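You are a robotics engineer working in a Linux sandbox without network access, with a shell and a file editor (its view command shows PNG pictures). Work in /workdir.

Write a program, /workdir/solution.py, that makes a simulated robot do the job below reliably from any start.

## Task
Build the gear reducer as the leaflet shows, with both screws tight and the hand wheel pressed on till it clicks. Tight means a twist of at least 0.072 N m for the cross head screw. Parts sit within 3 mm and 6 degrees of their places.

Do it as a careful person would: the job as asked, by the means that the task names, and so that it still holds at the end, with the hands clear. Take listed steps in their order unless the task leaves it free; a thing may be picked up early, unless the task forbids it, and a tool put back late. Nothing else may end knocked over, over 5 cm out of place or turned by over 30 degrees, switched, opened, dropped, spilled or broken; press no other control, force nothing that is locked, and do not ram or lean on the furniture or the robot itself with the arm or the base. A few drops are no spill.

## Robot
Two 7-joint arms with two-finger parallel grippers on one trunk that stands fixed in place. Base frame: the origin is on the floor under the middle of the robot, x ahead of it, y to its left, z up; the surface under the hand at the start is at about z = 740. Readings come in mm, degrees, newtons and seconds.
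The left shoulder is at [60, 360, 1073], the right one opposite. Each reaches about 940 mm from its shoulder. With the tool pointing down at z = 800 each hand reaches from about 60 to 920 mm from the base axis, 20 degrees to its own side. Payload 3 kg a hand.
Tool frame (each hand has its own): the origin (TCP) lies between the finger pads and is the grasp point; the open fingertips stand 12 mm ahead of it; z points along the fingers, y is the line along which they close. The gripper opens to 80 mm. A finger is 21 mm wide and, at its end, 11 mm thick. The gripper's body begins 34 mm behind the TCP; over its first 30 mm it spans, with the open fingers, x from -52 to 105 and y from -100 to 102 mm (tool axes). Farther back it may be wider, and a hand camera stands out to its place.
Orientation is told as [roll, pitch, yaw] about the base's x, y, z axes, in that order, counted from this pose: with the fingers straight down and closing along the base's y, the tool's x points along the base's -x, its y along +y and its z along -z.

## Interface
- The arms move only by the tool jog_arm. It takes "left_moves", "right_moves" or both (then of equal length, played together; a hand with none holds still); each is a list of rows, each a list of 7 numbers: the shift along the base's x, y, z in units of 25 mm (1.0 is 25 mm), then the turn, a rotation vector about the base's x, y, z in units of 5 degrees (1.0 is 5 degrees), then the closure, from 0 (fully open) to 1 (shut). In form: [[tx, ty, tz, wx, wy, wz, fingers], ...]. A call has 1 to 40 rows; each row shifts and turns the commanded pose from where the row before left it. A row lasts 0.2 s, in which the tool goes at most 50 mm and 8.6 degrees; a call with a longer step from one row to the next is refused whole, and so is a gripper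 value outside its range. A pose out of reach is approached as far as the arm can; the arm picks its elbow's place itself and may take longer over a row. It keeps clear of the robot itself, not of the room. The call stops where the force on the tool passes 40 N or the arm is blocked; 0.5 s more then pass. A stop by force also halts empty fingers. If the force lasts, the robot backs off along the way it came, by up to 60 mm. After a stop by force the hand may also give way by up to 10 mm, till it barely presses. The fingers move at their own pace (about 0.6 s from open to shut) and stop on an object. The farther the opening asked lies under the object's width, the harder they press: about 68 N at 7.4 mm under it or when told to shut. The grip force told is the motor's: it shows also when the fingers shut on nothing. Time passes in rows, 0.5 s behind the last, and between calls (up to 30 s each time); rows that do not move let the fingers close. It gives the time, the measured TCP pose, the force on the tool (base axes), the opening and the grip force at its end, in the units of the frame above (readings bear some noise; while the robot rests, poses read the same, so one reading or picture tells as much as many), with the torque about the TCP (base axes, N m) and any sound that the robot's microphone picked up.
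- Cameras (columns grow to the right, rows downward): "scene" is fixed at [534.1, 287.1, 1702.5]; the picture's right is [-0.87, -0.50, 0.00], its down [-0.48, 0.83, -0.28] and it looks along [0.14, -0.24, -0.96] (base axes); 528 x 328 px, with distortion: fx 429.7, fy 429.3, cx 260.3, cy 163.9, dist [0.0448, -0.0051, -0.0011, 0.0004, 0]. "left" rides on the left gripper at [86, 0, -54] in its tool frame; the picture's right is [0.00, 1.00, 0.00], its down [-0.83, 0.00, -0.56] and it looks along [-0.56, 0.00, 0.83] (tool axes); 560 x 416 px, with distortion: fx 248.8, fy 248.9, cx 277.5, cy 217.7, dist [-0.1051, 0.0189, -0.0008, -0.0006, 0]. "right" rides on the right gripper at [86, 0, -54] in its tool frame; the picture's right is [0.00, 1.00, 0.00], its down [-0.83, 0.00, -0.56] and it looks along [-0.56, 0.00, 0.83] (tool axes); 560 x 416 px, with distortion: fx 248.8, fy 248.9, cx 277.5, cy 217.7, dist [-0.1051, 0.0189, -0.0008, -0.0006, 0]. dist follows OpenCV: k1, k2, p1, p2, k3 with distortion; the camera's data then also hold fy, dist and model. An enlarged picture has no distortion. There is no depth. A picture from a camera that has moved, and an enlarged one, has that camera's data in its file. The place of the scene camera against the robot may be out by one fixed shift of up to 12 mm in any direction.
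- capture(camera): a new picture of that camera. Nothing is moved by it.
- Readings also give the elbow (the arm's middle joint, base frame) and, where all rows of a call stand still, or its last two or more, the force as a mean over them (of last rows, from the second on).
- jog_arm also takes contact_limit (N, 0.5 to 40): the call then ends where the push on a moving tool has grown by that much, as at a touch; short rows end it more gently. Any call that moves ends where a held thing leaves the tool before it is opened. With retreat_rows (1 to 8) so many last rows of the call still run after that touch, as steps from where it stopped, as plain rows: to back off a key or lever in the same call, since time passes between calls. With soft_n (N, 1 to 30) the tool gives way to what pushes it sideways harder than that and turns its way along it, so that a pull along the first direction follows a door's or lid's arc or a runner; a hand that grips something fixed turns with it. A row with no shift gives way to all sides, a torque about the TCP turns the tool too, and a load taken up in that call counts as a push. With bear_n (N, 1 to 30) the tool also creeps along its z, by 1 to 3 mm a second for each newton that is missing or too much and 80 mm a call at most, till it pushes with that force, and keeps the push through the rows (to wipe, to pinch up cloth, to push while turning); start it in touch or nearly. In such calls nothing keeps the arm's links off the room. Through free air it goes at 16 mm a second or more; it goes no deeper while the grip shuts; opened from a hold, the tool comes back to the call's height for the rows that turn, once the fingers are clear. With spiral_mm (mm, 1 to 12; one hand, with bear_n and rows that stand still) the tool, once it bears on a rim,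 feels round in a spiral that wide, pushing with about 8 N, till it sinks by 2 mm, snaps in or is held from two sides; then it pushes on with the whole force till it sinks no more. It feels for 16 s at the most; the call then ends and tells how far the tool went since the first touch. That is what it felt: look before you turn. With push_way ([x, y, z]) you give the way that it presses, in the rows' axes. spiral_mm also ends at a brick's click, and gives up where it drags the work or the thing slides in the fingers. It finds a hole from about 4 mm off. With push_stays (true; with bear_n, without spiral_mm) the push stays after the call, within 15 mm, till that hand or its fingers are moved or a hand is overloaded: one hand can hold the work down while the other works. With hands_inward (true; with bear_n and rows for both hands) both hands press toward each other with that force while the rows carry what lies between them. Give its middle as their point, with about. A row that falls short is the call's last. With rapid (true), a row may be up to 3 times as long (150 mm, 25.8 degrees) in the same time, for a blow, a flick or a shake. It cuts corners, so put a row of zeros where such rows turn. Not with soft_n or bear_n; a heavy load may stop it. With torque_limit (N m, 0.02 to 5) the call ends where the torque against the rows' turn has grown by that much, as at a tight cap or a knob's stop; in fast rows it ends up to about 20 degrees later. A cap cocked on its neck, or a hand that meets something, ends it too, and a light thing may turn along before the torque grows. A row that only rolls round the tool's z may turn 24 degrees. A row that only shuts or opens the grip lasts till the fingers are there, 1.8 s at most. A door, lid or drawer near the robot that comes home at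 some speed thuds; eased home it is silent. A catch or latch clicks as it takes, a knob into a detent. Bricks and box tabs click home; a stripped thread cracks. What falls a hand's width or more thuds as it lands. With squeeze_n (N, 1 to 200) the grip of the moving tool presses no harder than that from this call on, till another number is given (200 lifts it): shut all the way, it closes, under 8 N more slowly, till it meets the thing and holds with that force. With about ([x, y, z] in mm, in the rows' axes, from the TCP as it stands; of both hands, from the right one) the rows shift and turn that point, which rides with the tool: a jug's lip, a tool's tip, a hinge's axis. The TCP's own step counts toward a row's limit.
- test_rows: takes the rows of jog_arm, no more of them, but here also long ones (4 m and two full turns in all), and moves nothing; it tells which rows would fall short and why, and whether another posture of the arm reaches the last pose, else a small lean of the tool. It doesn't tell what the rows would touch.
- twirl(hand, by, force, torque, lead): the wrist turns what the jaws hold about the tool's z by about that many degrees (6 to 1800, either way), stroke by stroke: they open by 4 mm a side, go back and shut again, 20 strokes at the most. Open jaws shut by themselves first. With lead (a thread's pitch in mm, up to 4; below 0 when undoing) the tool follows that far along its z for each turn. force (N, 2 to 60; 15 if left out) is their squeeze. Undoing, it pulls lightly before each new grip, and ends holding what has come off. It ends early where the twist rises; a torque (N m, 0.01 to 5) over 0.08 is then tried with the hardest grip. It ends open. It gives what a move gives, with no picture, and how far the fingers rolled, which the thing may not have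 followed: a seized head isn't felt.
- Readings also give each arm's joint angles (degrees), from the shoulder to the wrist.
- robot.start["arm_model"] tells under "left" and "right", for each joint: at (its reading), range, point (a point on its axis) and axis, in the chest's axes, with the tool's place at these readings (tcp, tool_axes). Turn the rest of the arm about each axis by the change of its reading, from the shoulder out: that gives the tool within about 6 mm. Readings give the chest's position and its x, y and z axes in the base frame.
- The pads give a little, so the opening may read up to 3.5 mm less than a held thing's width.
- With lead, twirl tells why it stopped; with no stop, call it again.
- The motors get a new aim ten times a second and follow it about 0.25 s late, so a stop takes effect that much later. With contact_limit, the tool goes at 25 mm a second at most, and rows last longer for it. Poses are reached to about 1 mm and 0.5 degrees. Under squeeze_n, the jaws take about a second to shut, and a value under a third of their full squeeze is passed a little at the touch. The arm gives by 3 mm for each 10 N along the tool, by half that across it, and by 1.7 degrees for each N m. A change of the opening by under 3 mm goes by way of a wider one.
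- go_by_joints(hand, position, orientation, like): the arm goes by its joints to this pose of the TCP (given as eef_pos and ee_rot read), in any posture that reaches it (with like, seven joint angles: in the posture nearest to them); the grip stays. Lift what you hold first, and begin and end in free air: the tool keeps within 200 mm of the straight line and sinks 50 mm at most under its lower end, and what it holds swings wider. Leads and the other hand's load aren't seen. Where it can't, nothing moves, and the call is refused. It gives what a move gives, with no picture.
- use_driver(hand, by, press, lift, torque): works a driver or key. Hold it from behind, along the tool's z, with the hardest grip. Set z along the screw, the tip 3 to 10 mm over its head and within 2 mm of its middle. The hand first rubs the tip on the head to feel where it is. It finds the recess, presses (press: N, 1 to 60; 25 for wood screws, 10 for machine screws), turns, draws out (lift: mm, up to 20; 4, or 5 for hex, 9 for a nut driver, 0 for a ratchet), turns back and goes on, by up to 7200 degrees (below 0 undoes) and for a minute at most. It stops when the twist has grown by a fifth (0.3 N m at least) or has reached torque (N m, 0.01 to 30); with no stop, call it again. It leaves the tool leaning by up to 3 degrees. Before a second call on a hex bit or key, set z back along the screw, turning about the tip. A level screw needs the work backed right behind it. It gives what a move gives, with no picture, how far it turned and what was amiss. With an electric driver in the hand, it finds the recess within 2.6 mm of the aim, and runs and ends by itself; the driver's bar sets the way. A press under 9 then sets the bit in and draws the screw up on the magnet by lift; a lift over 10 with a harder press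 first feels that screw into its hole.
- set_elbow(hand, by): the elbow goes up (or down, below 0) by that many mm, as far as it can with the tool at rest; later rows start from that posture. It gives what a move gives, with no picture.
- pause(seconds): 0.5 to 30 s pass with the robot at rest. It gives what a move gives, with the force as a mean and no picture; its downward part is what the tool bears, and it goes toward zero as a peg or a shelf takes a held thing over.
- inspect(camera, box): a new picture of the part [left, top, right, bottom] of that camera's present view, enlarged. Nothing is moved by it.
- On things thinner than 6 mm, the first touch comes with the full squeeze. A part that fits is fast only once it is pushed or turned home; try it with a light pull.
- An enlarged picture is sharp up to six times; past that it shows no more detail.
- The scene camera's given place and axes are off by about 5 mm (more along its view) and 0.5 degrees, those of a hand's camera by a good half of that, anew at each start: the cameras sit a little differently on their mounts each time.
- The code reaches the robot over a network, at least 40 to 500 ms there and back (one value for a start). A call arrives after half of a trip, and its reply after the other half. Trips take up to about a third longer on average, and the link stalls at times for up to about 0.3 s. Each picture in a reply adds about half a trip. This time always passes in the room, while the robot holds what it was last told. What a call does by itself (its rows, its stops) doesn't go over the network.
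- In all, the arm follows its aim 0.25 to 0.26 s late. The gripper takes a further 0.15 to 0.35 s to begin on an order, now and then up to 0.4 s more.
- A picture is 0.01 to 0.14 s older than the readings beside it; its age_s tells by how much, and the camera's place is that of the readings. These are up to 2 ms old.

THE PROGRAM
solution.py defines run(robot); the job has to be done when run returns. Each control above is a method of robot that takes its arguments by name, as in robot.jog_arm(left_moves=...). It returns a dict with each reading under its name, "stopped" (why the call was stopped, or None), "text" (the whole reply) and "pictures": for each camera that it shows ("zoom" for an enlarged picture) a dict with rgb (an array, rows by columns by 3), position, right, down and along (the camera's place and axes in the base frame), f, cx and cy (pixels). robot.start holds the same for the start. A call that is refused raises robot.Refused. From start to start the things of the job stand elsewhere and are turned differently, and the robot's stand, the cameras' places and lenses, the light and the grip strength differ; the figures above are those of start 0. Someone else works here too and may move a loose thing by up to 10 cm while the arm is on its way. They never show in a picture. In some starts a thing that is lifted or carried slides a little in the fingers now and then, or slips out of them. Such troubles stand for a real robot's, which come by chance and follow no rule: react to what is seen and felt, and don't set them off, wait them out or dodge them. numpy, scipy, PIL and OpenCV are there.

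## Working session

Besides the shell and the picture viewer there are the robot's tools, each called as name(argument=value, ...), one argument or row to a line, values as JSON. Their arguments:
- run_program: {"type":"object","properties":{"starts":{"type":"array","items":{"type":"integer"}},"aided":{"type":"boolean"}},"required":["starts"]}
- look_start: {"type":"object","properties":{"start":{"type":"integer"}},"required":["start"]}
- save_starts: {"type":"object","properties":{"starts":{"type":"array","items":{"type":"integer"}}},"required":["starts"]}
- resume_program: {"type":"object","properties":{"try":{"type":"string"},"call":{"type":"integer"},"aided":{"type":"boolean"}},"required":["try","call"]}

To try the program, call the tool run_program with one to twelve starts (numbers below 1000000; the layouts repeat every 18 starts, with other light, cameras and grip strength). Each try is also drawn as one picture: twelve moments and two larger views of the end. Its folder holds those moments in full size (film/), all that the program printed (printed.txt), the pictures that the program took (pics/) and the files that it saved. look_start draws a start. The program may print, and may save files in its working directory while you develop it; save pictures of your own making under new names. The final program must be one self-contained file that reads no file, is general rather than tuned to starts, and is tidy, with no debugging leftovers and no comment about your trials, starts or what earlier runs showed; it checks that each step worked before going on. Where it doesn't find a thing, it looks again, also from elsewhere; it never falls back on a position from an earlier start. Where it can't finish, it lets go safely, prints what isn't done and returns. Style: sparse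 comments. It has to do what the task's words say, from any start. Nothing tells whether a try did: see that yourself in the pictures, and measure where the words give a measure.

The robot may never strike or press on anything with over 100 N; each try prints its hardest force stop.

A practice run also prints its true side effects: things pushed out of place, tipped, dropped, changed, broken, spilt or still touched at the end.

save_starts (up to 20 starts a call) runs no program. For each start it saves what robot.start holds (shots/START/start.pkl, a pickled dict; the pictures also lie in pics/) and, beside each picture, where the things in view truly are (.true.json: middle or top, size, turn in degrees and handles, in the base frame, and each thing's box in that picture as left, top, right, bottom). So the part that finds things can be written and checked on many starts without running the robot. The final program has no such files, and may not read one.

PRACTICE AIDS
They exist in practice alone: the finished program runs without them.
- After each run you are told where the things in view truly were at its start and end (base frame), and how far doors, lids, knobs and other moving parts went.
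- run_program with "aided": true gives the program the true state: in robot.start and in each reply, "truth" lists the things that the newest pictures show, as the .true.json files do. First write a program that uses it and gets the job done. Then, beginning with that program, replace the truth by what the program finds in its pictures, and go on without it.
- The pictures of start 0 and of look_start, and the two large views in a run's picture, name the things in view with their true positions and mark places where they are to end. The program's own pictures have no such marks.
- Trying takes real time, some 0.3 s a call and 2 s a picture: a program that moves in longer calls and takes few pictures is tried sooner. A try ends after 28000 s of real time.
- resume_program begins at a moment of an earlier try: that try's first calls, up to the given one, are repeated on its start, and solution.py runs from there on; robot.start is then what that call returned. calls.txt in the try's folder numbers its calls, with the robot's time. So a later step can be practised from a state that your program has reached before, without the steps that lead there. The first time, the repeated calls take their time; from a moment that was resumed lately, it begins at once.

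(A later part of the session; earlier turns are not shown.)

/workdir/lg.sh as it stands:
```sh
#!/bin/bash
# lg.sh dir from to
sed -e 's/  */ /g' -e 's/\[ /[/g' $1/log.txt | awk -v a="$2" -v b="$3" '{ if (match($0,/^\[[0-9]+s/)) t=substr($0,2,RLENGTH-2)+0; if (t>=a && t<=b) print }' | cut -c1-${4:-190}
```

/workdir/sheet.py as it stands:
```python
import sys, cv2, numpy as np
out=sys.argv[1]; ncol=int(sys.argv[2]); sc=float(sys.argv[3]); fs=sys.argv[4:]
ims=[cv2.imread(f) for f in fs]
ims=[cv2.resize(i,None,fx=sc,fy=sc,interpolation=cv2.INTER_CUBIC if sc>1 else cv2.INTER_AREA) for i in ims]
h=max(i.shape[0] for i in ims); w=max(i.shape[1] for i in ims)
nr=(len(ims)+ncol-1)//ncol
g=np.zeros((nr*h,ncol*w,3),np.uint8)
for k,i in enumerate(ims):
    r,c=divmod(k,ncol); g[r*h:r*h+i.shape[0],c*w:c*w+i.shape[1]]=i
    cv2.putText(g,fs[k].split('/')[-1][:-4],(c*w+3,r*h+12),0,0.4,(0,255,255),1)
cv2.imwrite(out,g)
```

```bash
cd /workdir && ls -l --time-style=full-iso solution.py runs/041_start50*/{n000.jpg,notes.pkl}; grep -l -i crack runs/0[2-4]*/log.txt; free -m; ps aux --sort=-%cpu | head -n 5; df -h /workdir | tail -n 1; ./lg.sh runs/041_start509 160 330 150 | head -n 60
```

```text
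-rw-r--r-- 1 agent agent    47420 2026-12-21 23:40:01.675576524 +0000 runs/041_start500/n000.jpg
-rw-r--r-- 1 agent agent 70998503 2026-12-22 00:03:16.809344149 +0000 runs/041_start500/notes.pkl
-rw-r--r-- 1 agent agent    68511 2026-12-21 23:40:02.028163949 +0000 runs/041_start509/n000.jpg
-rw-r--r-- 1 agent agent 69605994 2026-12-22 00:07:08.481352134 +0000 runs/041_start509/notes.pkl
-rw-r--r-- 1 agent agent   116330 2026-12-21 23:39:30.449534169 +0000 solution.py
               total        used        free      shared  buff/cache   available
Mem:            3987         352        3561          13         306        3634
Swap:              0           0           0
USER       PID %CPU %MEM    VSZ   RSS TTY      STAT START   TIME COMMAND
root         1  0.5  0.3  68044 13264 ?        S<Ll Dec21   2:22 /process_api --firecracker-init --addr 0.0.0.0:2024 --max-ws-buffer-size 32768 --block-local-connections --log-vsock-port 5002 --control-vsock-port 5001 --listen-vsock-port 2024 --tcp-readiness-only --auth-required
root      6265  0.3  0.0      0     0 ?        I    Dec21   0:09 [kdamond.0]
root        40  0.0  0.0      0     0 ?        SN   Dec21   0:07 [khugepaged]
/dev/vda        252G  6.5G   75G   8% /
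[164s #85] gripped 8.30 [-0.2 0.6 -0.2] -0.30
 <jog_arm #87> stopped in row 12 (left hand): the held thing left the tool; the commanded pose is now the measured one
 at [685.8, 185.6, 837.0] [0.3, 0.2, -83.9] F [-0.1, -1.6, 0.2] T [0.13, -0.01, -0.04] 0.1
!!!!! Trying again: the input shaft slipped out of the fingers.
[178s #92] suspect input shaft 1.83 2.01 0.41 1.00 [751.97 259.02 742.86]
[178s #92] suspect input shaft 2.76 1.94 0.00 0.99 [920.77 187.26 742.86]
[183s #96] made out input shaft []
[183s #96] n032 examine 0 input shaft - [686.03 185.79 755. ]
[183s #96] n033 examine 0 input shaft - [686.03 185.79 755. ]
 truth []
[206s #100] made out input shaft [(2.13, 0.53, 91), (1.55, 0.38, 91), (1.48, 0.37, 111), (1.32, 0.33, 120)]
[206s #100] n034 examine 1 input shaft 0.53 [749.61 258.72 746.31] 90.59
[206s #100] n035 examine 1 input shaft 0.53 [749.61 258.72 746.31] 90.59
 truth [([750.0, 260.0, 745.0], 177.0, 90)]
[230s #104] made out input shaft [(2.09, 0.52, 91), (1.37, 0.34, 91)]
[230s #104] n036 examine 2 input shaft 0.52 [748.99 259.29 744.83] 90.83
[230s #104] n037 examine 2 input shaft 0.52 [748.99 259.29 744.83] 90.83
 truth [([750.0, 260.0, 745.0], 177.0, 90)]
[242s #106] n038 locate input shaft 0.88 [1.08 0.79 -0.46 -1.21 -2.33 -0.53]
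[244s #107] pick input shaft left -92.71 [41.68 -1.97 0. ] 63.75 [-6. -0. 9.] 44.00 89.72
 <jog_arm #109> stopped in row 7 (left hand): the force on the tool changed by as much as was asked; the commanded pose now lies on the row's line, as
 at [748.0, 252.3, 756.0] [-0.1, 41.9, -93.0] F [-0.1, -0.2, -0.3] T [-0.01, 0.0, 0.04] 20.7
[252s #111] gripped 9.60 [-0.1 0.8 -0.2] 0.78
[260s #114] n039 in hand input shaft 0.76 [-0.43 0. -0.04 2.48 1.8 2.57]
[260s #115] n040 base 0.71 [-0.91 0.94 1.32 -0.49 0.25 0.62]
[267s #117] bear 5 [2.23 0.38 0.81 -0.32 -0.08 -0.02] [-0.2 -1.1 4.6]
[269s #119] n041 in hand input shaft 0.77 [-0.46 -0.03 0.23 -4.43 -0.53 -3.97]
[269s #119] landed [0.84 1.13 1.04 -0.61 0.03 5.8 ]
[274s #122] n042 base 0.75 [0.34 -0.87 0.59 -0.5 -0.15 0.02]
[274s #122] n043 lift input shaft 0.78 0.00 [-0.02 0.17 0.67 0.6 -0.12 -6.87]
 truth reducer base [658.0, 81.0, 769.0] foot/top [740.0, 799.0] yaw -61.0 tilt 0
 truth input shaft [635.0, 122.0, 789.0] foot/top [750.0, 828.0] yaw 154.0 tilt 1
[274s #123] n044 gauge input shaft 0.64 [0.66 0.17 0.84 0.35 -0.54 -14.36] -38.68
[274s #123] ===== fitting the short shaft
[282s #125] n045 locate short shaft 0.82 [-0.64 1.53 0.53 0.03 -0.01 -0.3 ]
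[285s #126] pick short shaft left -64.09 [0. -0. 0.] 20.90 [0. 0. 9.] 42.00 0.00
[291s #129] gripped 8.40 [0.2 -0.2 0.4] -0.58
[298s #132] n046 in hand short shaft 0.78 [2.36 0.03 -1.15 0.49 -0.53 -0.02]
[298s #133] n047 base 0.69 [1.14 1.16 -0.1 -0.57 0.54 -0.48]
[304s #135] bear 5 [-1.35 -0.03 -0.4 -0.13 -0.21 0.21] [-0.5 -0.8 4.5]
[306s #137] n048 in hand short shaft 0.74 [0.08 -0.03 -0.27 -0.05 -1.12 1.21]
[306s #137] landed [-0.03 -1.67 -0.12 -0.43 -1.06 -1.01]
[311s #140] n049 base 0.64 [-1.21 -0.5 -0.06 -0.45 0.69 0.19]
[311s #140] n050 lift short shaft 0.90 0.00 [0.24 0.07 0.1 0.18 -0.79 0.02]
 truth reducer base [658.0, 81.0, 769.0] foot/top [740.0, 799.0] yaw -61.0 tilt 0
 truth short shaft [655.0, 87.0, 780.0] foot/top [750.0, 810.0] yaw -120.0 tilt 1
[311s #141] n051 gauge short shaft 0.89 [-0.03 0.08 0.55 -0.36 -0.21 1.1 ] -120.32
[311s #141] ===== fitting the short shaft
[316s #143] n052 locate short shaft 0.76 [-2.01 2.15 0.23 0. -0.19 0.18]
[318s #144] pick short shaft left -63.61 [0. -0. 0.] 23.45 [0. 0. 3.] 42.00 0.00
[324s #147] gripped 8.90 [-0.4 -0.6 0.5] 0.12
[330s #150] n053 in hand short shaft 0.74 [-0.53 0.03 -0.41 -0.26 -0.3 0.31]
[330s #151] n054 base 0.82 [1.18 0.36 1.93 -0.05 -0.19 -0.52]
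```

```bash
cd /workdir && python3 strip.py && cp solution.py clean_v2.py
```

```text
unused in lines {'hollow', 'eye'}
unused in lines {'hollow', 'eye'}
2096 lines
```

run_program(
  starts=[506,507,508,527,510,511,512,513],
)

```text
start 506: the program ran to its end; ended at 1308 s after 571 calls; force stops 1, the hardest at 40 N; side effects: none; picture: runs/042_start506/film.png
truly, at the start (base frame, mm): reducer base middle [653.0, 52.0, 769.0], turned -69.0 degrees; flanged bush middle [867.0, 102.0, 748.0], turned -91.0 degrees; input shaft middle [781.0, 325.0, 783.0], turned -89.0 degrees; flanged bush middle [855.0, 218.0, 748.0], turned -123.0 degrees; short shaft middle [782.0, 282.0, 774.0], turned -89.0 degrees; flanged bush middle [602.0, 365.0, 748.0], turned -69.0 degrees; short shaft middle [782.0, 239.0, 774.0], turned -89.0 degrees; pinion gear middle [662.0, 241.0, 757.0], turned -84.0 degrees; double gear middle [612.0, 305.0, 757.0], turned -88.0 degrees; gear spacer middle [656.0, -151.0, 747.0], turned -77.0 degrees; output gear middle [589.0, -187.0, 751.0], turned -95.0 degrees; bearing bridge middle [848.0, -44.0, 758.0], turned -93.0 degrees; cross head screw middle [782.0, 196.0, 757.0], turned -89.0 degrees; cross head screw middle [783.0, 153.0, 757.0], turned -89.0 degrees; hand wheel middle [708.0, -164.0, 749.0], turned -55.0 degrees; cross screwdriver middle [835.0, -319.0, 755.0], turned 11.0 degrees
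truly, at the end (base frame, mm): reducer base middle [653.0, 60.0, 769.0], turned -74.0 degrees; flanged bush middle [640.0, 105.0, 754.0], turned 76.0 degrees; input shaft middle [640.0, 104.0, 789.0], turned -134.0 degrees; short shaft middle [651.0, 66.0, 780.0], turned -136.0 degrees; flanged bush middle [662.0, 27.0, 754.0], turned -74.0 degrees; short shaft middle [662.0, 27.0, 780.0], turned -135.0 degrees; pinion gear middle [640.0, 104.0, 779.0], turned 167.0 degrees; double gear middle [651.0, 66.0, 779.0], turned -136.0 degrees; gear spacer middle [662.0, 27.0, 768.0], turned -31.0 degrees; output gear middle [662.0, 27.0, 786.0], turned -137.0 degrees; bearing bridge middle [653.0, 59.0, 803.0], turned -75.0 degrees; cross head screw middle [631.0, 137.0, 803.0], turned -142.0 degrees; cross head screw middle [674.0, -17.0, 803.0], turned -151.0 degrees; hand wheel middle [640.0, 104.0, 823.0], turned -29.0 degrees
Trying again: the bridge slipped out of the fingers.
Trying again: the pinion is not where it was.
Trying again: the output gear slipped out of the fingers.
Trying again: the base is not where it was.
The reducer is built.

start 507: the program ran to its end; ended at 946 s after 473 calls; force stops 0; side effects: none; picture: runs/042_start507/film.png
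truly, at the start (base frame, mm): reducer base middle [697.0, 62.0, 769.0], turned -88.0 degrees; flanged bush middle [744.0, 209.0, 748.0], turned -100.0 degrees; input shaft middle [822.0, 394.0, 783.0], turned -94.0 degrees; flanged bush middle [726.0, 254.0, 748.0], turned -101.0 degrees; short shaft middle [819.0, 351.0, 774.0], turned -94.0 degrees; flanged bush middle [731.0, 341.0, 748.0], turned -54.0 degrees; short shaft middle [816.0, 308.0, 774.0], turned -94.0 degrees; pinion gear middle [597.0, 224.0, 757.0], turned -115.0 degrees; double gear middle [646.0, 295.0, 757.0], turned -100.0 degrees; gear spacer middle [761.0, -152.0, 747.0], turned -106.0 degrees; output gear middle [593.0, -151.0, 751.0], turned -112.0 degrees; bearing bridge middle [819.0, 42.0, 758.0], turned -85.0 degrees; cross head screw middle [812.0, 266.0, 757.0], turned -94.0 degrees; cross head screw middle [809.0, 223.0, 757.0], turned -94.0 degrees; hand wheel middle [681.0, -194.0, 749.0], turned -76.0 degrees; shaft holder middle [816.0, 309.0, 748.0], turned -94.0 degrees
truly, at the end (base frame, mm): reducer base middle [699.0, 65.0, 769.0], turned -88.0 degrees; flanged bush middle [697.0, 111.0, 754.0], turned -142.0 degrees; input shaft middle [697.0, 111.0, 789.0], turned -132.0 degrees; flanged bush middle [699.0, 71.0, 754.0], turned -101.0 degrees; short shaft middle [699.0, 71.0, 780.0], turned -103.0 degrees; flanged bush middle [699.0, 31.0, 754.0], turned -118.0 degrees; short shaft middle [699.0, 31.0, 780.0], turned -108.0 degrees; pinion gear middle [697.0, 111.0, 780.0], turned -130.0 degrees; double gear middle [699.0, 71.0, 779.0], turned -108.0 degrees; gear spacer middle [699.0, 31.0, 768.0], turned -104.0 degrees; output gear middle [700.0, 31.0, 786.0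], turned -106.0 degrees; bearing bridge middle [699.0, 65.0, 803.0], turned -89.0 degrees; cross head screw middle [696.0, 145.0, 803.0], turned -142.0 degrees; cross head screw middle [701.0, -15.0, 803.0], turned -177.0 degrees; hand wheel middle [697.0, 112.0, 823.0], turned -54.0 degrees; cross screwdriver middle [672.0, -346.0, 755.0], turned -23.0 degrees
The reducer is built.

start 508: the program ran to its end; ended at 1177 s after 528 calls; force stops 1, the hardest at 40 N; side effects: none; picture: runs/042_start508/film.png
truly, at the start (base frame, mm): reducer base middle [706.0, 31.0, 769.0], turned -87.0 degrees; flanged bush middle [702.0, 178.0, 748.0], turned -97.0 degrees; input shaft middle [798.0, 402.0, 783.0], turned -80.0 degrees; flanged bush middle [701.0, 269.0, 748.0], turned -64.0 degrees; short shaft middle [806.0, 359.0, 774.0], turned -80.0 degrees; flanged bush middle [732.0, 332.0, 748.0], turned -88.0 degrees; short shaft middle [813.0, 317.0, 774.0], turned -80.0 degrees; pinion gear middle [564.0, 115.0, 757.0], turned -88.0 degrees; double gear middle [579.0, 207.0, 757.0], turned -97.0 degrees; gear spacer middle [759.0, -101.0, 747.0], turned -118.0 degrees; output gear middle [587.0, -153.0, 751.0], turned -90.0 degrees; bearing bridge middle [808.0, 66.0, 758.0], turned -95.0 degrees; cross head screw middle [821.0, 274.0, 757.0], turned -80.0 degrees; cross head screw middle [828.0, 232.0, 757.0], turned -80.0 degrees; hand wheel middle [832.0, -105.0, 749.0], turned -95.0 degrees; cross screwdriver middle [697.0, -335.0, 755.0], turned -27.0 degrees
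truly, at the end (base frame, mm): reducer base middle [708.0, 34.0, 769.0], turned -89.0 degrees; flanged bush middle [707.0, 80.0, 754.0], turned 164.0 degrees; input shaft middle [708.0, 80.0, 789.0], turned -85.0 degrees; short shaft middle [708.0, 40.0, 780.0], turned -90.0 degrees; flanged bush middle [709.0, -1.0, 754.0], turned -178.0 degrees; short shaft middle [709.0, -1.0, 780.0], turned -88.0 degrees; pinion gear middle [707.0, 80.0, 780.0], turned -27.0 degrees; double gear middle [708.0, 40.0, 779.0], turned -149.0 degrees; gear spacer middle [710.0, 0.0, 768.0], turned -46.0 degrees; output gear middle [709.0, -1.0, 786.0], turned -85.0 degrees; bearing bridge middle [709.0, 34.0, 803.0], turned -89.0 degrees; cross head screw middle [707.0, 114.0, 803.0], turned -136.0 degrees; cross head screw middle [710.0, -46.0, 803.0], turned -142.0 degrees; hand wheel middle [708.0, 80.0, 823.0], turned -73.0 degrees; cross screwdriver middle [697.0, -335.0, 755.0], turned -27.0 degrees
Trying again: the double gear is not where it was.
Trying again: the bridge slipped out of the fingers.
The reducer is built.

start 527: the program ran to its end; ended at 1229 s after 568 calls; force stops 1, the hardest at 40 N; side effects: none; picture: runs/042_start527/film.png
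truly, at the start (base frame, mm): reducer base middle [658.0, 81.0, 769.0], turned -61.0 degrees; flanged bush middle [686.0, 245.0, 748.0], turned -112.0 degrees; input shaft middle [845.0, 404.0, 783.0], turned -94.0 degrees; flanged bush middle [758.0, 241.0, 748.0], turned -75.0 degrees; short shaft middle [842.0, 361.0, 774.0], turned -94.0 degrees; flanged bush middle [721.0, 341.0, 748.0], turned -80.0 degrees; short shaft middle [839.0, 318.0, 774.0], turned -94.0 degrees; pinion gear middle [580.0, 215.0, 757.0], turned -67.0 degrees; double gear middle [628.0, 315.0, 757.0], turned -78.0 degrees; gear spacer middle [679.0, -83.0, 747.0], turned -99.0 degrees; output gear middle [669.0, -207.0, 751.0], turned -89.0 degrees; bearing bridge middle [805.0, 81.0, 758.0], turned -98.0 degrees; cross head screw middle [836.0, 275.0, 757.0], turned -94.0 degrees; cross head screw middle [833.0, 232.0, 757.0], turned -94.0 degrees; hand wheel middle [733.0, -139.0, 749.0], turned -127.0 degrees; cross screwdriver middle [683.0, -337.0, 755.0], turned -29.0 degrees
truly, at the end (base frame, mm): reducer base middle [659.0, 80.0, 769.0], turned -63.0 degrees; flanged bush middle [657.0, 86.0, 754.0], turned -118.0 degrees; input shaft middle [638.0, 121.0, 789.0], turned -108.0 degrees; flanged bush middle [638.0, 121.0, 754.0], turned -167.0 degrees; short shaft middle [657.0, 86.0, 780.0], turned -122.0 degrees; flanged bush middle [676.0, 50.0, 754.0], turned -93.0 degrees; short shaft middle [676.0, 50.0, 780.0], turned -70.0 degrees; pinion gear middle [638.0, 121.0, 779.0], turned -51.0 degrees; double gear middle [657.0, 86.0, 779.0], turned -122.0 degrees; gear spacer middle [676.0, 50.0, 768.0], turned -50.0 degrees; output gear middle [676.0, 50.0, 786.0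], turned -70.0 degrees; bearing bridge middle [661.0, 80.0, 803.0], turned -61.0 degrees; cross head screw middle [622.0, 151.0, 804.0], turned 72.0 degrees; cross head screw middle [703.0, 15.0, 809.0], turned 139.0 degrees; hand wheel middle [733.0, -139.0, 749.0], turned -127.0 degrees; cross screwdriver middle [683.0, -337.0, 755.0], turned -29.0 degrees
Trying again: the bush did not go home.
Trying again: the fingers have no proper hold of the screw.
Trying again: the fingers have no proper hold of the screw.
Trying again: the fingers have no proper hold of the screw.
Trying again: the fingers have no proper hold of the screw.
Stopped, since the fingers have no proper hold of the screw. Not done: tightening the second screw, tightening the first screw, pressing on the hand wheel.

start 510: the program crashed; ended at 381 s after 138 calls; force stops 0; side effects: none; picture: runs/042_start510/film.png
truly, at the start (base frame, mm): reducer base middle [644.0, 17.0, 769.0], turned -96.0 degrees; flanged bush middle [668.0, 169.0, 748.0], turned -85.0 degrees; input shaft middle [894.0, 383.0, 783.0], turned -113.0 degrees; flanged bush middle [760.0, 220.0, 748.0], turned -118.0 degrees; short shaft middle [877.0, 343.0, 774.0], turned -113.0 degrees; flanged bush middle [696.0, 244.0, 748.0], turned -104.0 degrees; short shaft middle [861.0, 303.0, 774.0], turned -113.0 degrees; pinion gear middle [586.0, 194.0, 757.0], turned -81.0 degrees; double gear middle [651.0, 312.0, 757.0], turned -99.0 degrees; gear spacer middle [582.0, -148.0, 747.0], turned -81.0 degrees; output gear middle [665.0, -252.0, 751.0], turned -107.0 degrees; bearing bridge middle [778.0, -12.0, 758.0], turned -123.0 degrees; hand wheel middle [733.0, -132.0, 749.0], turned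 -74.0 degrees; cross screwdriver middle [823.0, -224.0, 755.0], turned -7.0 degrees
truly, at the end (base frame, mm): reducer base middle [644.0, 17.0, 769.0], turned -96.0 degrees; flanged bush middle [648.0, 63.0, 754.0], turned -51.0 degrees; input shaft middle [894.0, 383.0, 783.0], turned -113.0 degrees; flanged bush middle [760.0, 220.0, 748.0], turned -118.0 degrees; short shaft middle [877.0, 343.0, 774.0], turned -113.0 degrees; flanged bush middle [661.0, 417.0, 748.0], turned 4.0 degrees; short shaft middle [861.0, 303.0, 774.0], turned -113.0 degrees; pinion gear middle [586.0, 194.0, 757.0], turned -81.0 degrees; double gear middle [651.0, 312.0, 757.0], turned -99.0 degrees; gear spacer middle [582.0, -148.0, 747.0], turned -81.0 degrees; output gear middle [665.0, -252.0, 751.0], turned -107.0 degrees; bearing bridge middle [778.0, -12.0, 758.0], turned -123.0 degrees; cross head screw middle [844.0, 264.0, 757.0], turned -113.0 degrees; cross head screw middle [827.0, 224.0, 757.0], turned -113.0 degrees; hand wheel middle [733.0, -132.0, 749.0], turned -74.0 degrees
Trying again: the bush slipped out of the fingers.
Trying again: no hold fits the bush as it lies.
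Traceback (most recent call last):
  File "solution.py", line 2089, in run
    job.persist(*steps[0][1:])
    ~~~~~~~~~~~^^^^^^^^^^^^^^^
  File "solution.py", line 1742, in persist
    return action(*arguments)
  File "solution.py", line 1774, in build_in
    arm = self.cell.holding(part) or self.fetch(part)
                                     ~~~~~~~~~~^^^^^^
  File "solution.py", line 1802, in fetch
    self.eyes.find(part)
    ~~~~~~~~~~~~~~^^^^^^
  File "solution.py", line 1505, in find
    if not thing.known and (thing.seat is None or not self.seek(thing)):
                                                      ~~~~~~~~~^^^^^^^
  File "solution.py", line 1525, in seek
    if self.examine(part, point):
       ~~~~~~~~~~~~^^^^^^^^^^^^^
  File "solution.py", line 1557, in examine
    seat = cell.base.pose @ part.seat.local
           ~~~~~~~~~~~~~~~^~~~~~~~~~~~~~~~~
ValueError: matmul: Input operand 0 does not have enough dimensions (has 0, gufunc core with signature (n?,k),(k,m?)->(n?,m?) requires 1)

start 511: the program ran to its end; ended at 1109 s after 506 calls; force stops 1, the hardest at 40 N; side effects: none; picture: runs/042_start511/film.png
truly, at the start (base frame, mm): reducer base middle [721.0, 31.0, 769.0], turned -109.0 degrees; flanged bush middle [727.0, 218.0, 748.0], turned -80.0 degrees; input shaft middle [826.0, 393.0, 783.0], turned -72.0 degrees; flanged bush middle [590.0, 159.0, 748.0], turned -106.0 degrees; short shaft middle [839.0, 352.0, 774.0], turned -72.0 degrees; flanged bush middle [687.0, 323.0, 748.0], turned -108.0 degrees; short shaft middle [852.0, 311.0, 774.0], turned -72.0 degrees; pinion gear middle [648.0, 191.0, 757.0], turned -104.0 degrees; double gear middle [607.0, 313.0, 757.0], turned -70.0 degrees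; gear spacer middle [588.0, -108.0, 747.0], turned -110.0 degrees; output gear middle [644.0, -218.0, 751.0], turned -109.0 degrees; bearing bridge middle [866.0, 62.0, 758.0], turned -85.0 degrees; cross head screw middle [865.0, 270.0, 757.0], turned -72.0 degrees; cross head screw middle [878.0, 229.0, 757.0], turned -72.0 degrees; hand wheel middle [617.0, -28.0, 749.0], turned -126.0 degrees; cross screwdriver middle [887.0, -181.0, 755.0], turned -2.0 degrees
truly, at the end (base frame, mm): reducer base middle [721.0, 28.0, 769.0], turned -110.0 degrees; flanged bush middle [737.0, 72.0, 754.0], turned -110.0 degrees; short shaft middle [723.0, 34.0, 780.0], turned -107.0 degrees; flanged bush middle [709.0, -4.0, 754.0], turned -145.0 degrees; pinion gear middle [737.0, 72.0, 779.0], turned -111.0 degrees; double gear middle [723.0, 34.0, 779.0], turned -109.0 degrees; gear spacer middle [710.0, -5.0, 768.0], turned -110.0 degrees; output gear middle [709.0, -4.0, 786.0], turned -54.0 degrees; bearing bridge middle [721.0, 28.0, 803.0], turned -110.0 degrees; cross head screw middle [748.0, 103.0, 803.0], turned 110.0 degrees; cross head screw middle [694.0, -47.0, 803.0], turned -144.0 degrees; hand wheel middle [737.0, 71.0, 823.0], turned -117.0 degrees
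Trying again: the fingers missed the bridge.
The reducer is built.

start 512: the program ran to its end; ended at 1110 s after 472 calls; force stops 0; side effects: none; picture: runs/042_start512/film.png
truly, at the start (base frame, mm): reducer base middle [645.0, 55.0, 769.0], turned -92.0 degrees; flanged bush middle [857.0, 81.0, 748.0], turned -121.0 degrees; input shaft middle [824.0, 347.0, 783.0], turned -96.0 degrees; flanged bush middle [658.0, 258.0, 748.0], turned -96.0 degrees; short shaft middle [820.0, 304.0, 774.0], turned -96.0 degrees; flanged bush middle [716.0, 269.0, 748.0], turned -108.0 degrees; short shaft middle [815.0, 261.0, 774.0], turned -96.0 degrees; pinion gear middle [598.0, 242.0, 757.0], turned -69.0 degrees; double gear middle [595.0, 327.0, 757.0], turned -105.0 degrees; gear spacer middle [594.0, -121.0, 747.0], turned -124.0 degrees; output gear middle [679.0, -186.0, 751.0], turned -75.0 degrees; bearing bridge middle [780.0, -27.0, 758.0], turned -69.0 degrees; cross head screw middle [811.0, 218.0, 757.0], turned -96.0 degrees; cross head screw middle [807.0, 175.0, 757.0], turned -96.0 degrees; hand wheel middle [810.0, -163.0, 749.0], turned -101.0 degrees; cross screwdriver middle [678.0, -351.0, 755.0], turned 13.0 degrees
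truly, at the end (base frame, mm): reducer base middle [644.0, 58.0, 769.0], turned -93.0 degrees; flanged bush middle [646.0, 104.0, 754.0], turned -45.0 degrees; input shaft middle [646.0, 104.0, 789.0], turned -106.0 degrees; flanged bush middle [642.0, 23.0, 754.0], turned -153.0 degrees; short shaft middle [644.0, 64.0, 780.0], turned -93.0 degrees; flanged bush middle [644.0, 64.0, 754.0], turned 147.0 degrees; short shaft middle [642.0, 23.0, 780.0], turned -93.0 degrees; pinion gear middle [646.0, 104.0, 780.0], turned -108.0 degrees; double gear middle [644.0, 64.0, 779.0], turned -153.0 degrees; gear spacer middle [642.0, 23.0, 768.0], turned -110.0 degrees; output gear middle [642.0, 23.0, 786.0], turned -32.0 degrees; bearing bridge middle [644.0, 58.0, 803.0], turned -93.0 degrees; cross head screw middle [648.0, 138.0, 803.0], turned -163.0 degrees; cross head screw middle [640.0, -22.0, 803.0], turned -151.0 degrees; hand wheel middle [647.0, 104.0, 823.0], turned -74.0 degrees; cross screwdriver middle [678.0, -351.0, 755.0], turned 13.0 degrees
The reducer is built.

start 513: the program ran to its end; ended at 1220 s after 504 calls; force stops 0; side effects: none; picture: runs/042_start513/film.png
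truly, at the start (base frame, mm): reducer base middle [638.0, 48.0, 769.0], turned -127.0 degrees; flanged bush middle [730.0, 192.0, 748.0], turned -106.0 degrees; input shaft middle [791.0, 336.0, 783.0], turned -87.0 degrees; flanged bush middle [860.0, 227.0, 748.0], turned -115.0 degrees; short shaft middle [793.0, 293.0, 774.0], turned -87.0 degrees; flanged bush middle [674.0, 356.0, 748.0], turned -88.0 degrees; short shaft middle [795.0, 250.0, 774.0], turned -87.0 degrees; pinion gear middle [605.0, 190.0, 757.0], turned -107.0 degrees; double gear middle [640.0, 285.0, 757.0], turned -97.0 degrees; gear spacer middle [684.0, -145.0, 747.0], turned -81.0 degrees; output gear middle [578.0, -91.0, 751.0], turned -91.0 degrees; bearing bridge middle [791.0, 23.0, 758.0], turned -67.0 degrees; cross head screw middle [796.0, 207.0, 757.0], turned -87.0 degrees; cross head screw middle [798.0, 164.0, 757.0], turned -87.0 degrees; hand wheel middle [772.0, -119.0, 749.0], turned -61.0 degrees; cross screwdriver middle [762.0, -318.0, 755.0], turned -34.0 degrees
truly, at the end (base frame, mm): reducer base middle [639.0, 47.0, 769.0], turned -129.0 degrees; flanged bush middle [669.0, 83.0, 754.0], turned -154.0 degrees; input shaft middle [669.0, 83.0, 789.0], turned -152.0 degrees; flanged bush middle [643.0, 52.0, 754.0], turned -99.0 degrees; short shaft middle [643.0, 52.0, 780.0], turned -128.0 degrees; flanged bush middle [618.0, 20.0, 754.0], turned 95.0 degrees; short shaft middle [618.0, 20.0, 780.0], turned -136.0 degrees; pinion gear middle [669.0, 83.0, 780.0], turned -155.0 degrees; double gear middle [643.0, 52.0, 779.0], turned -129.0 degrees; gear spacer middle [618.0, 20.0, 768.0], turned -70.0 degrees; output gear middle [618.0, 20.0, 786.0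], turned -74.0 degrees; bearing bridge middle [640.0, 46.0, 803.0], turned -129.0 degrees; cross head screw middle [689.0, 109.0, 803.0], turned -156.0 degrees; cross head screw middle [590.0, -16.0, 803.0], turned -144.0 degrees; hand wheel middle [669.0, 83.0, 823.0], turned -38.0 degrees; cross screwdriver middle [762.0, -318.0, 755.0], turned -34.0 degrees
Trying again: the bush slipped out of the fingers.
The reducer is built.
```

```bash
cd /workdir; ls runs/042_start510/pics/*.png | tr '\n' ' '; ls runs/042_start510; python3 sheet.py /tmp/a.png 4 0.6 $(ls runs/042_start510/pics/*.png | tail -n 28)
```

```text
runs/042_start510/pics/000_left.png runs/042_start510/pics/000_right.png runs/042_start510/pics/000_scene.png runs/042_start510/pics/003_zoom.png runs/042_start510/pics/007_zoom.png runs/042_start510/pics/011_right.png runs/042_start510/pics/012_zoom.png runs/042_start510/pics/013_zoom.png runs/042_start510/pics/014_zoom.png runs/042_start510/pics/015_zoom.png runs/042_start510/pics/017_zoom.png runs/042_start510/pics/018_zoom.png runs/042_start510/pics/020_zoom.png runs/042_start510/pics/021_zoom.png runs/042_start510/pics/022_zoom.png runs/042_start510/pics/023_zoom.png runs/042_start510/pics/026_right.png runs/042_start510/pics/030_left.png runs/042_start510/pics/031_zoom.png runs/042_start510/pics/036_zoom.png runs/042_start510/pics/045_zoom.png runs/042_start510/pics/046_zoom.png runs/042_start510/pics/054_zoom.png runs/042_start510/pics/057_zoom.png runs/042_start510/pics/061_zoom.png runs/042_start510/pics/075_left.png runs/042_start510/pics/078_zoom.png runs/042_start510/pics/080_zoom.png runs/042_start510/pics/083_zoom.png runs/042_start510/pics/085_zoom.png runs/042_start510/pics/088_zoom.png runs/042_start510/pics/090_zoom.png runs/042_start510/pics/093_zoom.png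 runs/042_start510/pics/095_zoom.png runs/042_start510/pics/099_zoom.png runs/042_start510/pics/109_left.png runs/042_start510/pics/111_zoom.png runs/042_start510/pics/113_zoom.png runs/042_start510/pics/116_zoom.png runs/042_start510/pics/118_zoom.png runs/042_start510/pics/122_zoom.png runs/042_start510/pics/126_zoom.png runs/042_start510/pics/137_left.png runs/042_start510/pics/139_zoom.png runs/042_start510/pics/141_zoom.png runs/042_start510/pics/144_zoom.png runs/042_start510/pics/146_zoom.png runs/042_start510/pics/148_zoom.png runs/042_start510/pics/155_zoom.png runs/042_start510/pics/163_left.png runs/042_start510/pics/165_zoom.png runs/042_start510/pics/167_zoom.png calls.txt
film
film.png
pics
printed.txt
solution.py
```

View /tmp/a.png

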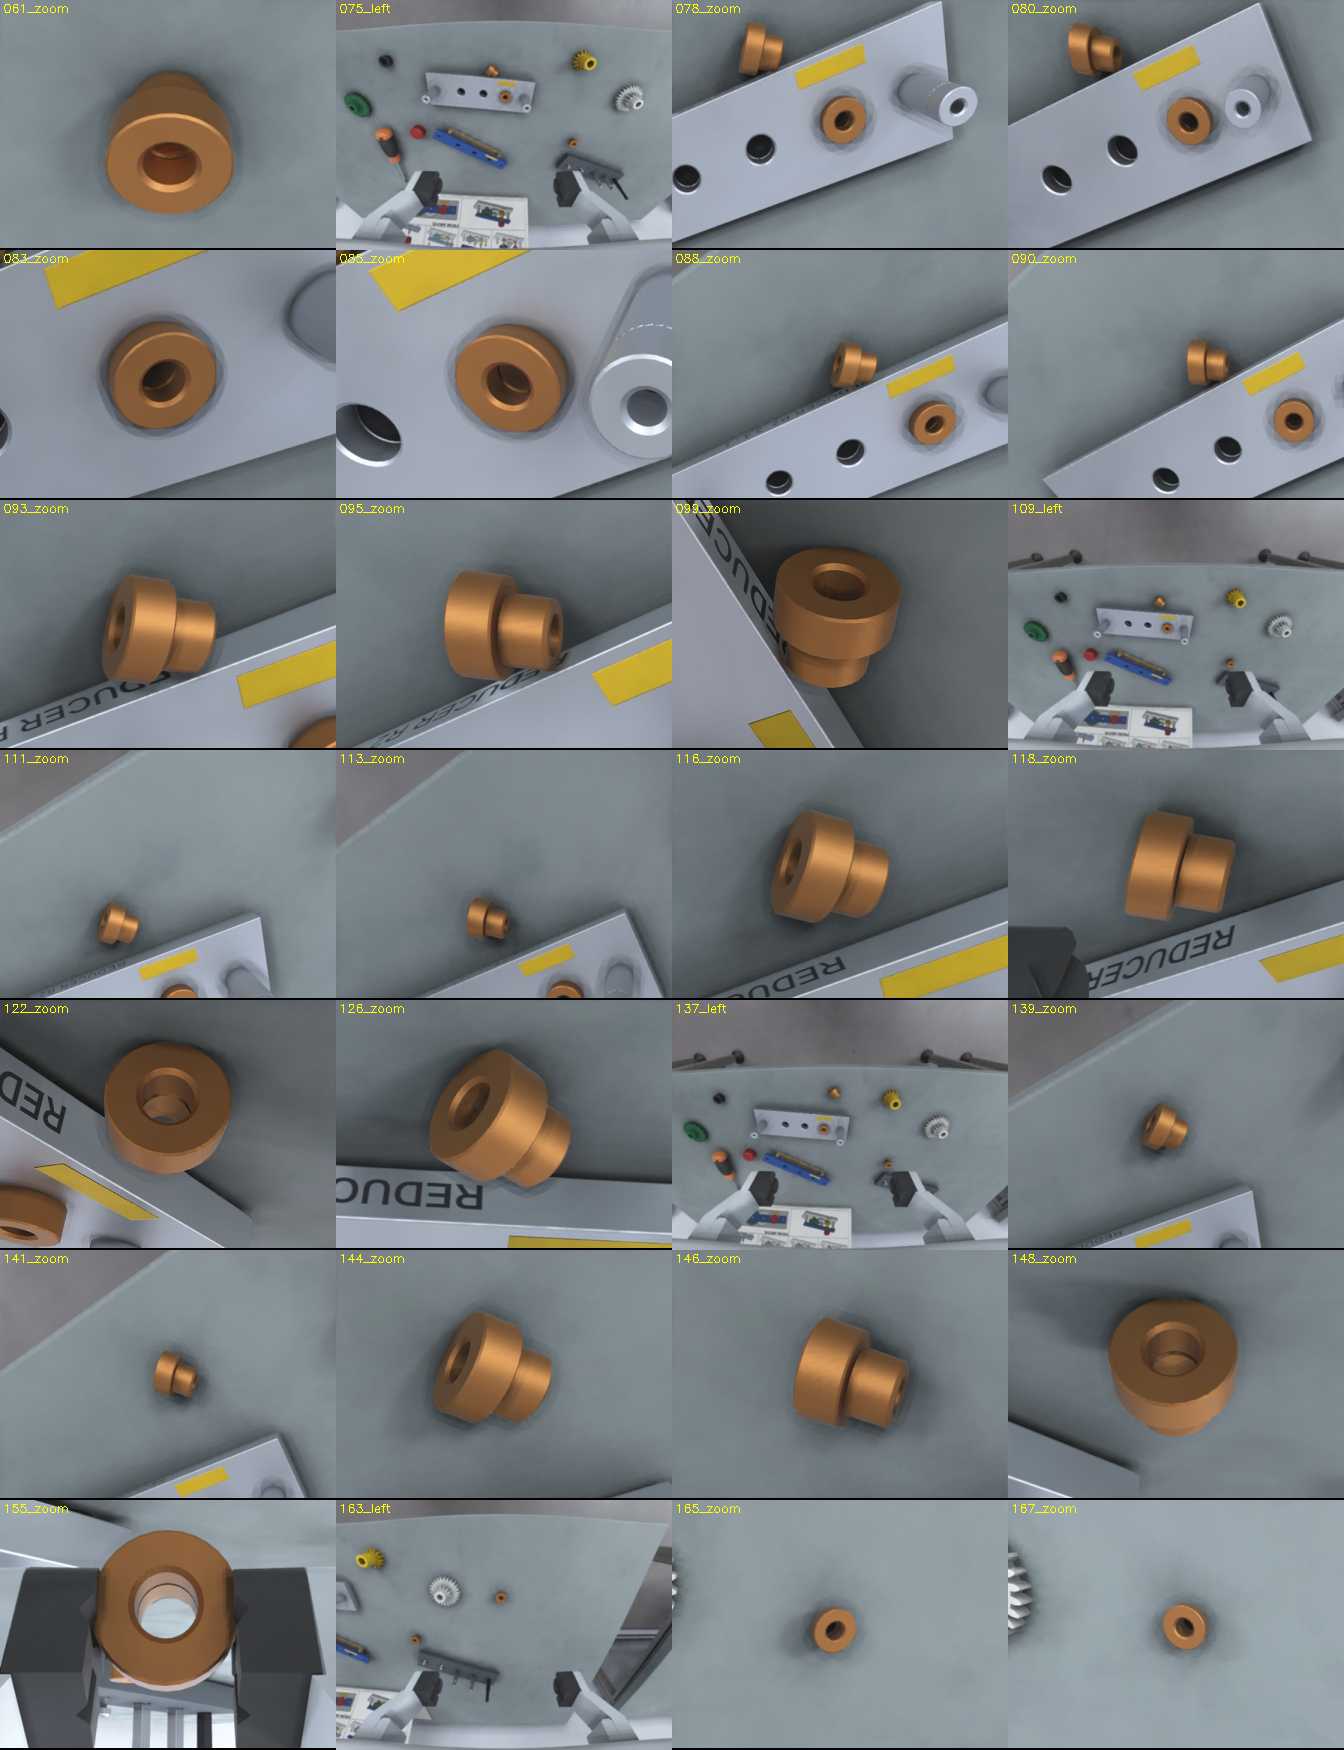

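```bash
cd /workdir && ls runs/042_start527/pics/*.png | tail -n 42 | sed 's/.*pics.//' | tr '\n' ' '; python3 sheet.py /tmp/a.png 4 0.62 $(ls runs/042_start527/pics/*.png | tail -n 34 | head -n 28)
```

```text
207_zoom.png 213_zoom.png 216_zoom.png 220_zoom.png 227_zoom.png 228_zoom.png 229_zoom.png 236_zoom.png 239_zoom.png 242_zoom.png 249_zoom.png 250_zoom.png 251_zoom.png 258_zoom.png 261_zoom.png 265_zoom.png 272_zoom.png 273_zoom.png 279_zoom.png 282_zoom.png 284_zoom.png 291_zoom.png 293_zoom.png 297_zoom.png 300_zoom.png 302_zoom.png 310_zoom.png 311_zoom.png 319_zoom.png 322_zoom.png 324_zoom.png 370_zoom.png 372_zoom.png 480_zoom.png 482_zoom.png 490_zoom.png 492_zoom.png 499_zoom.png 501_zoom.png 517_zoom.png 519_zoom.png 625_zoom.png 
```

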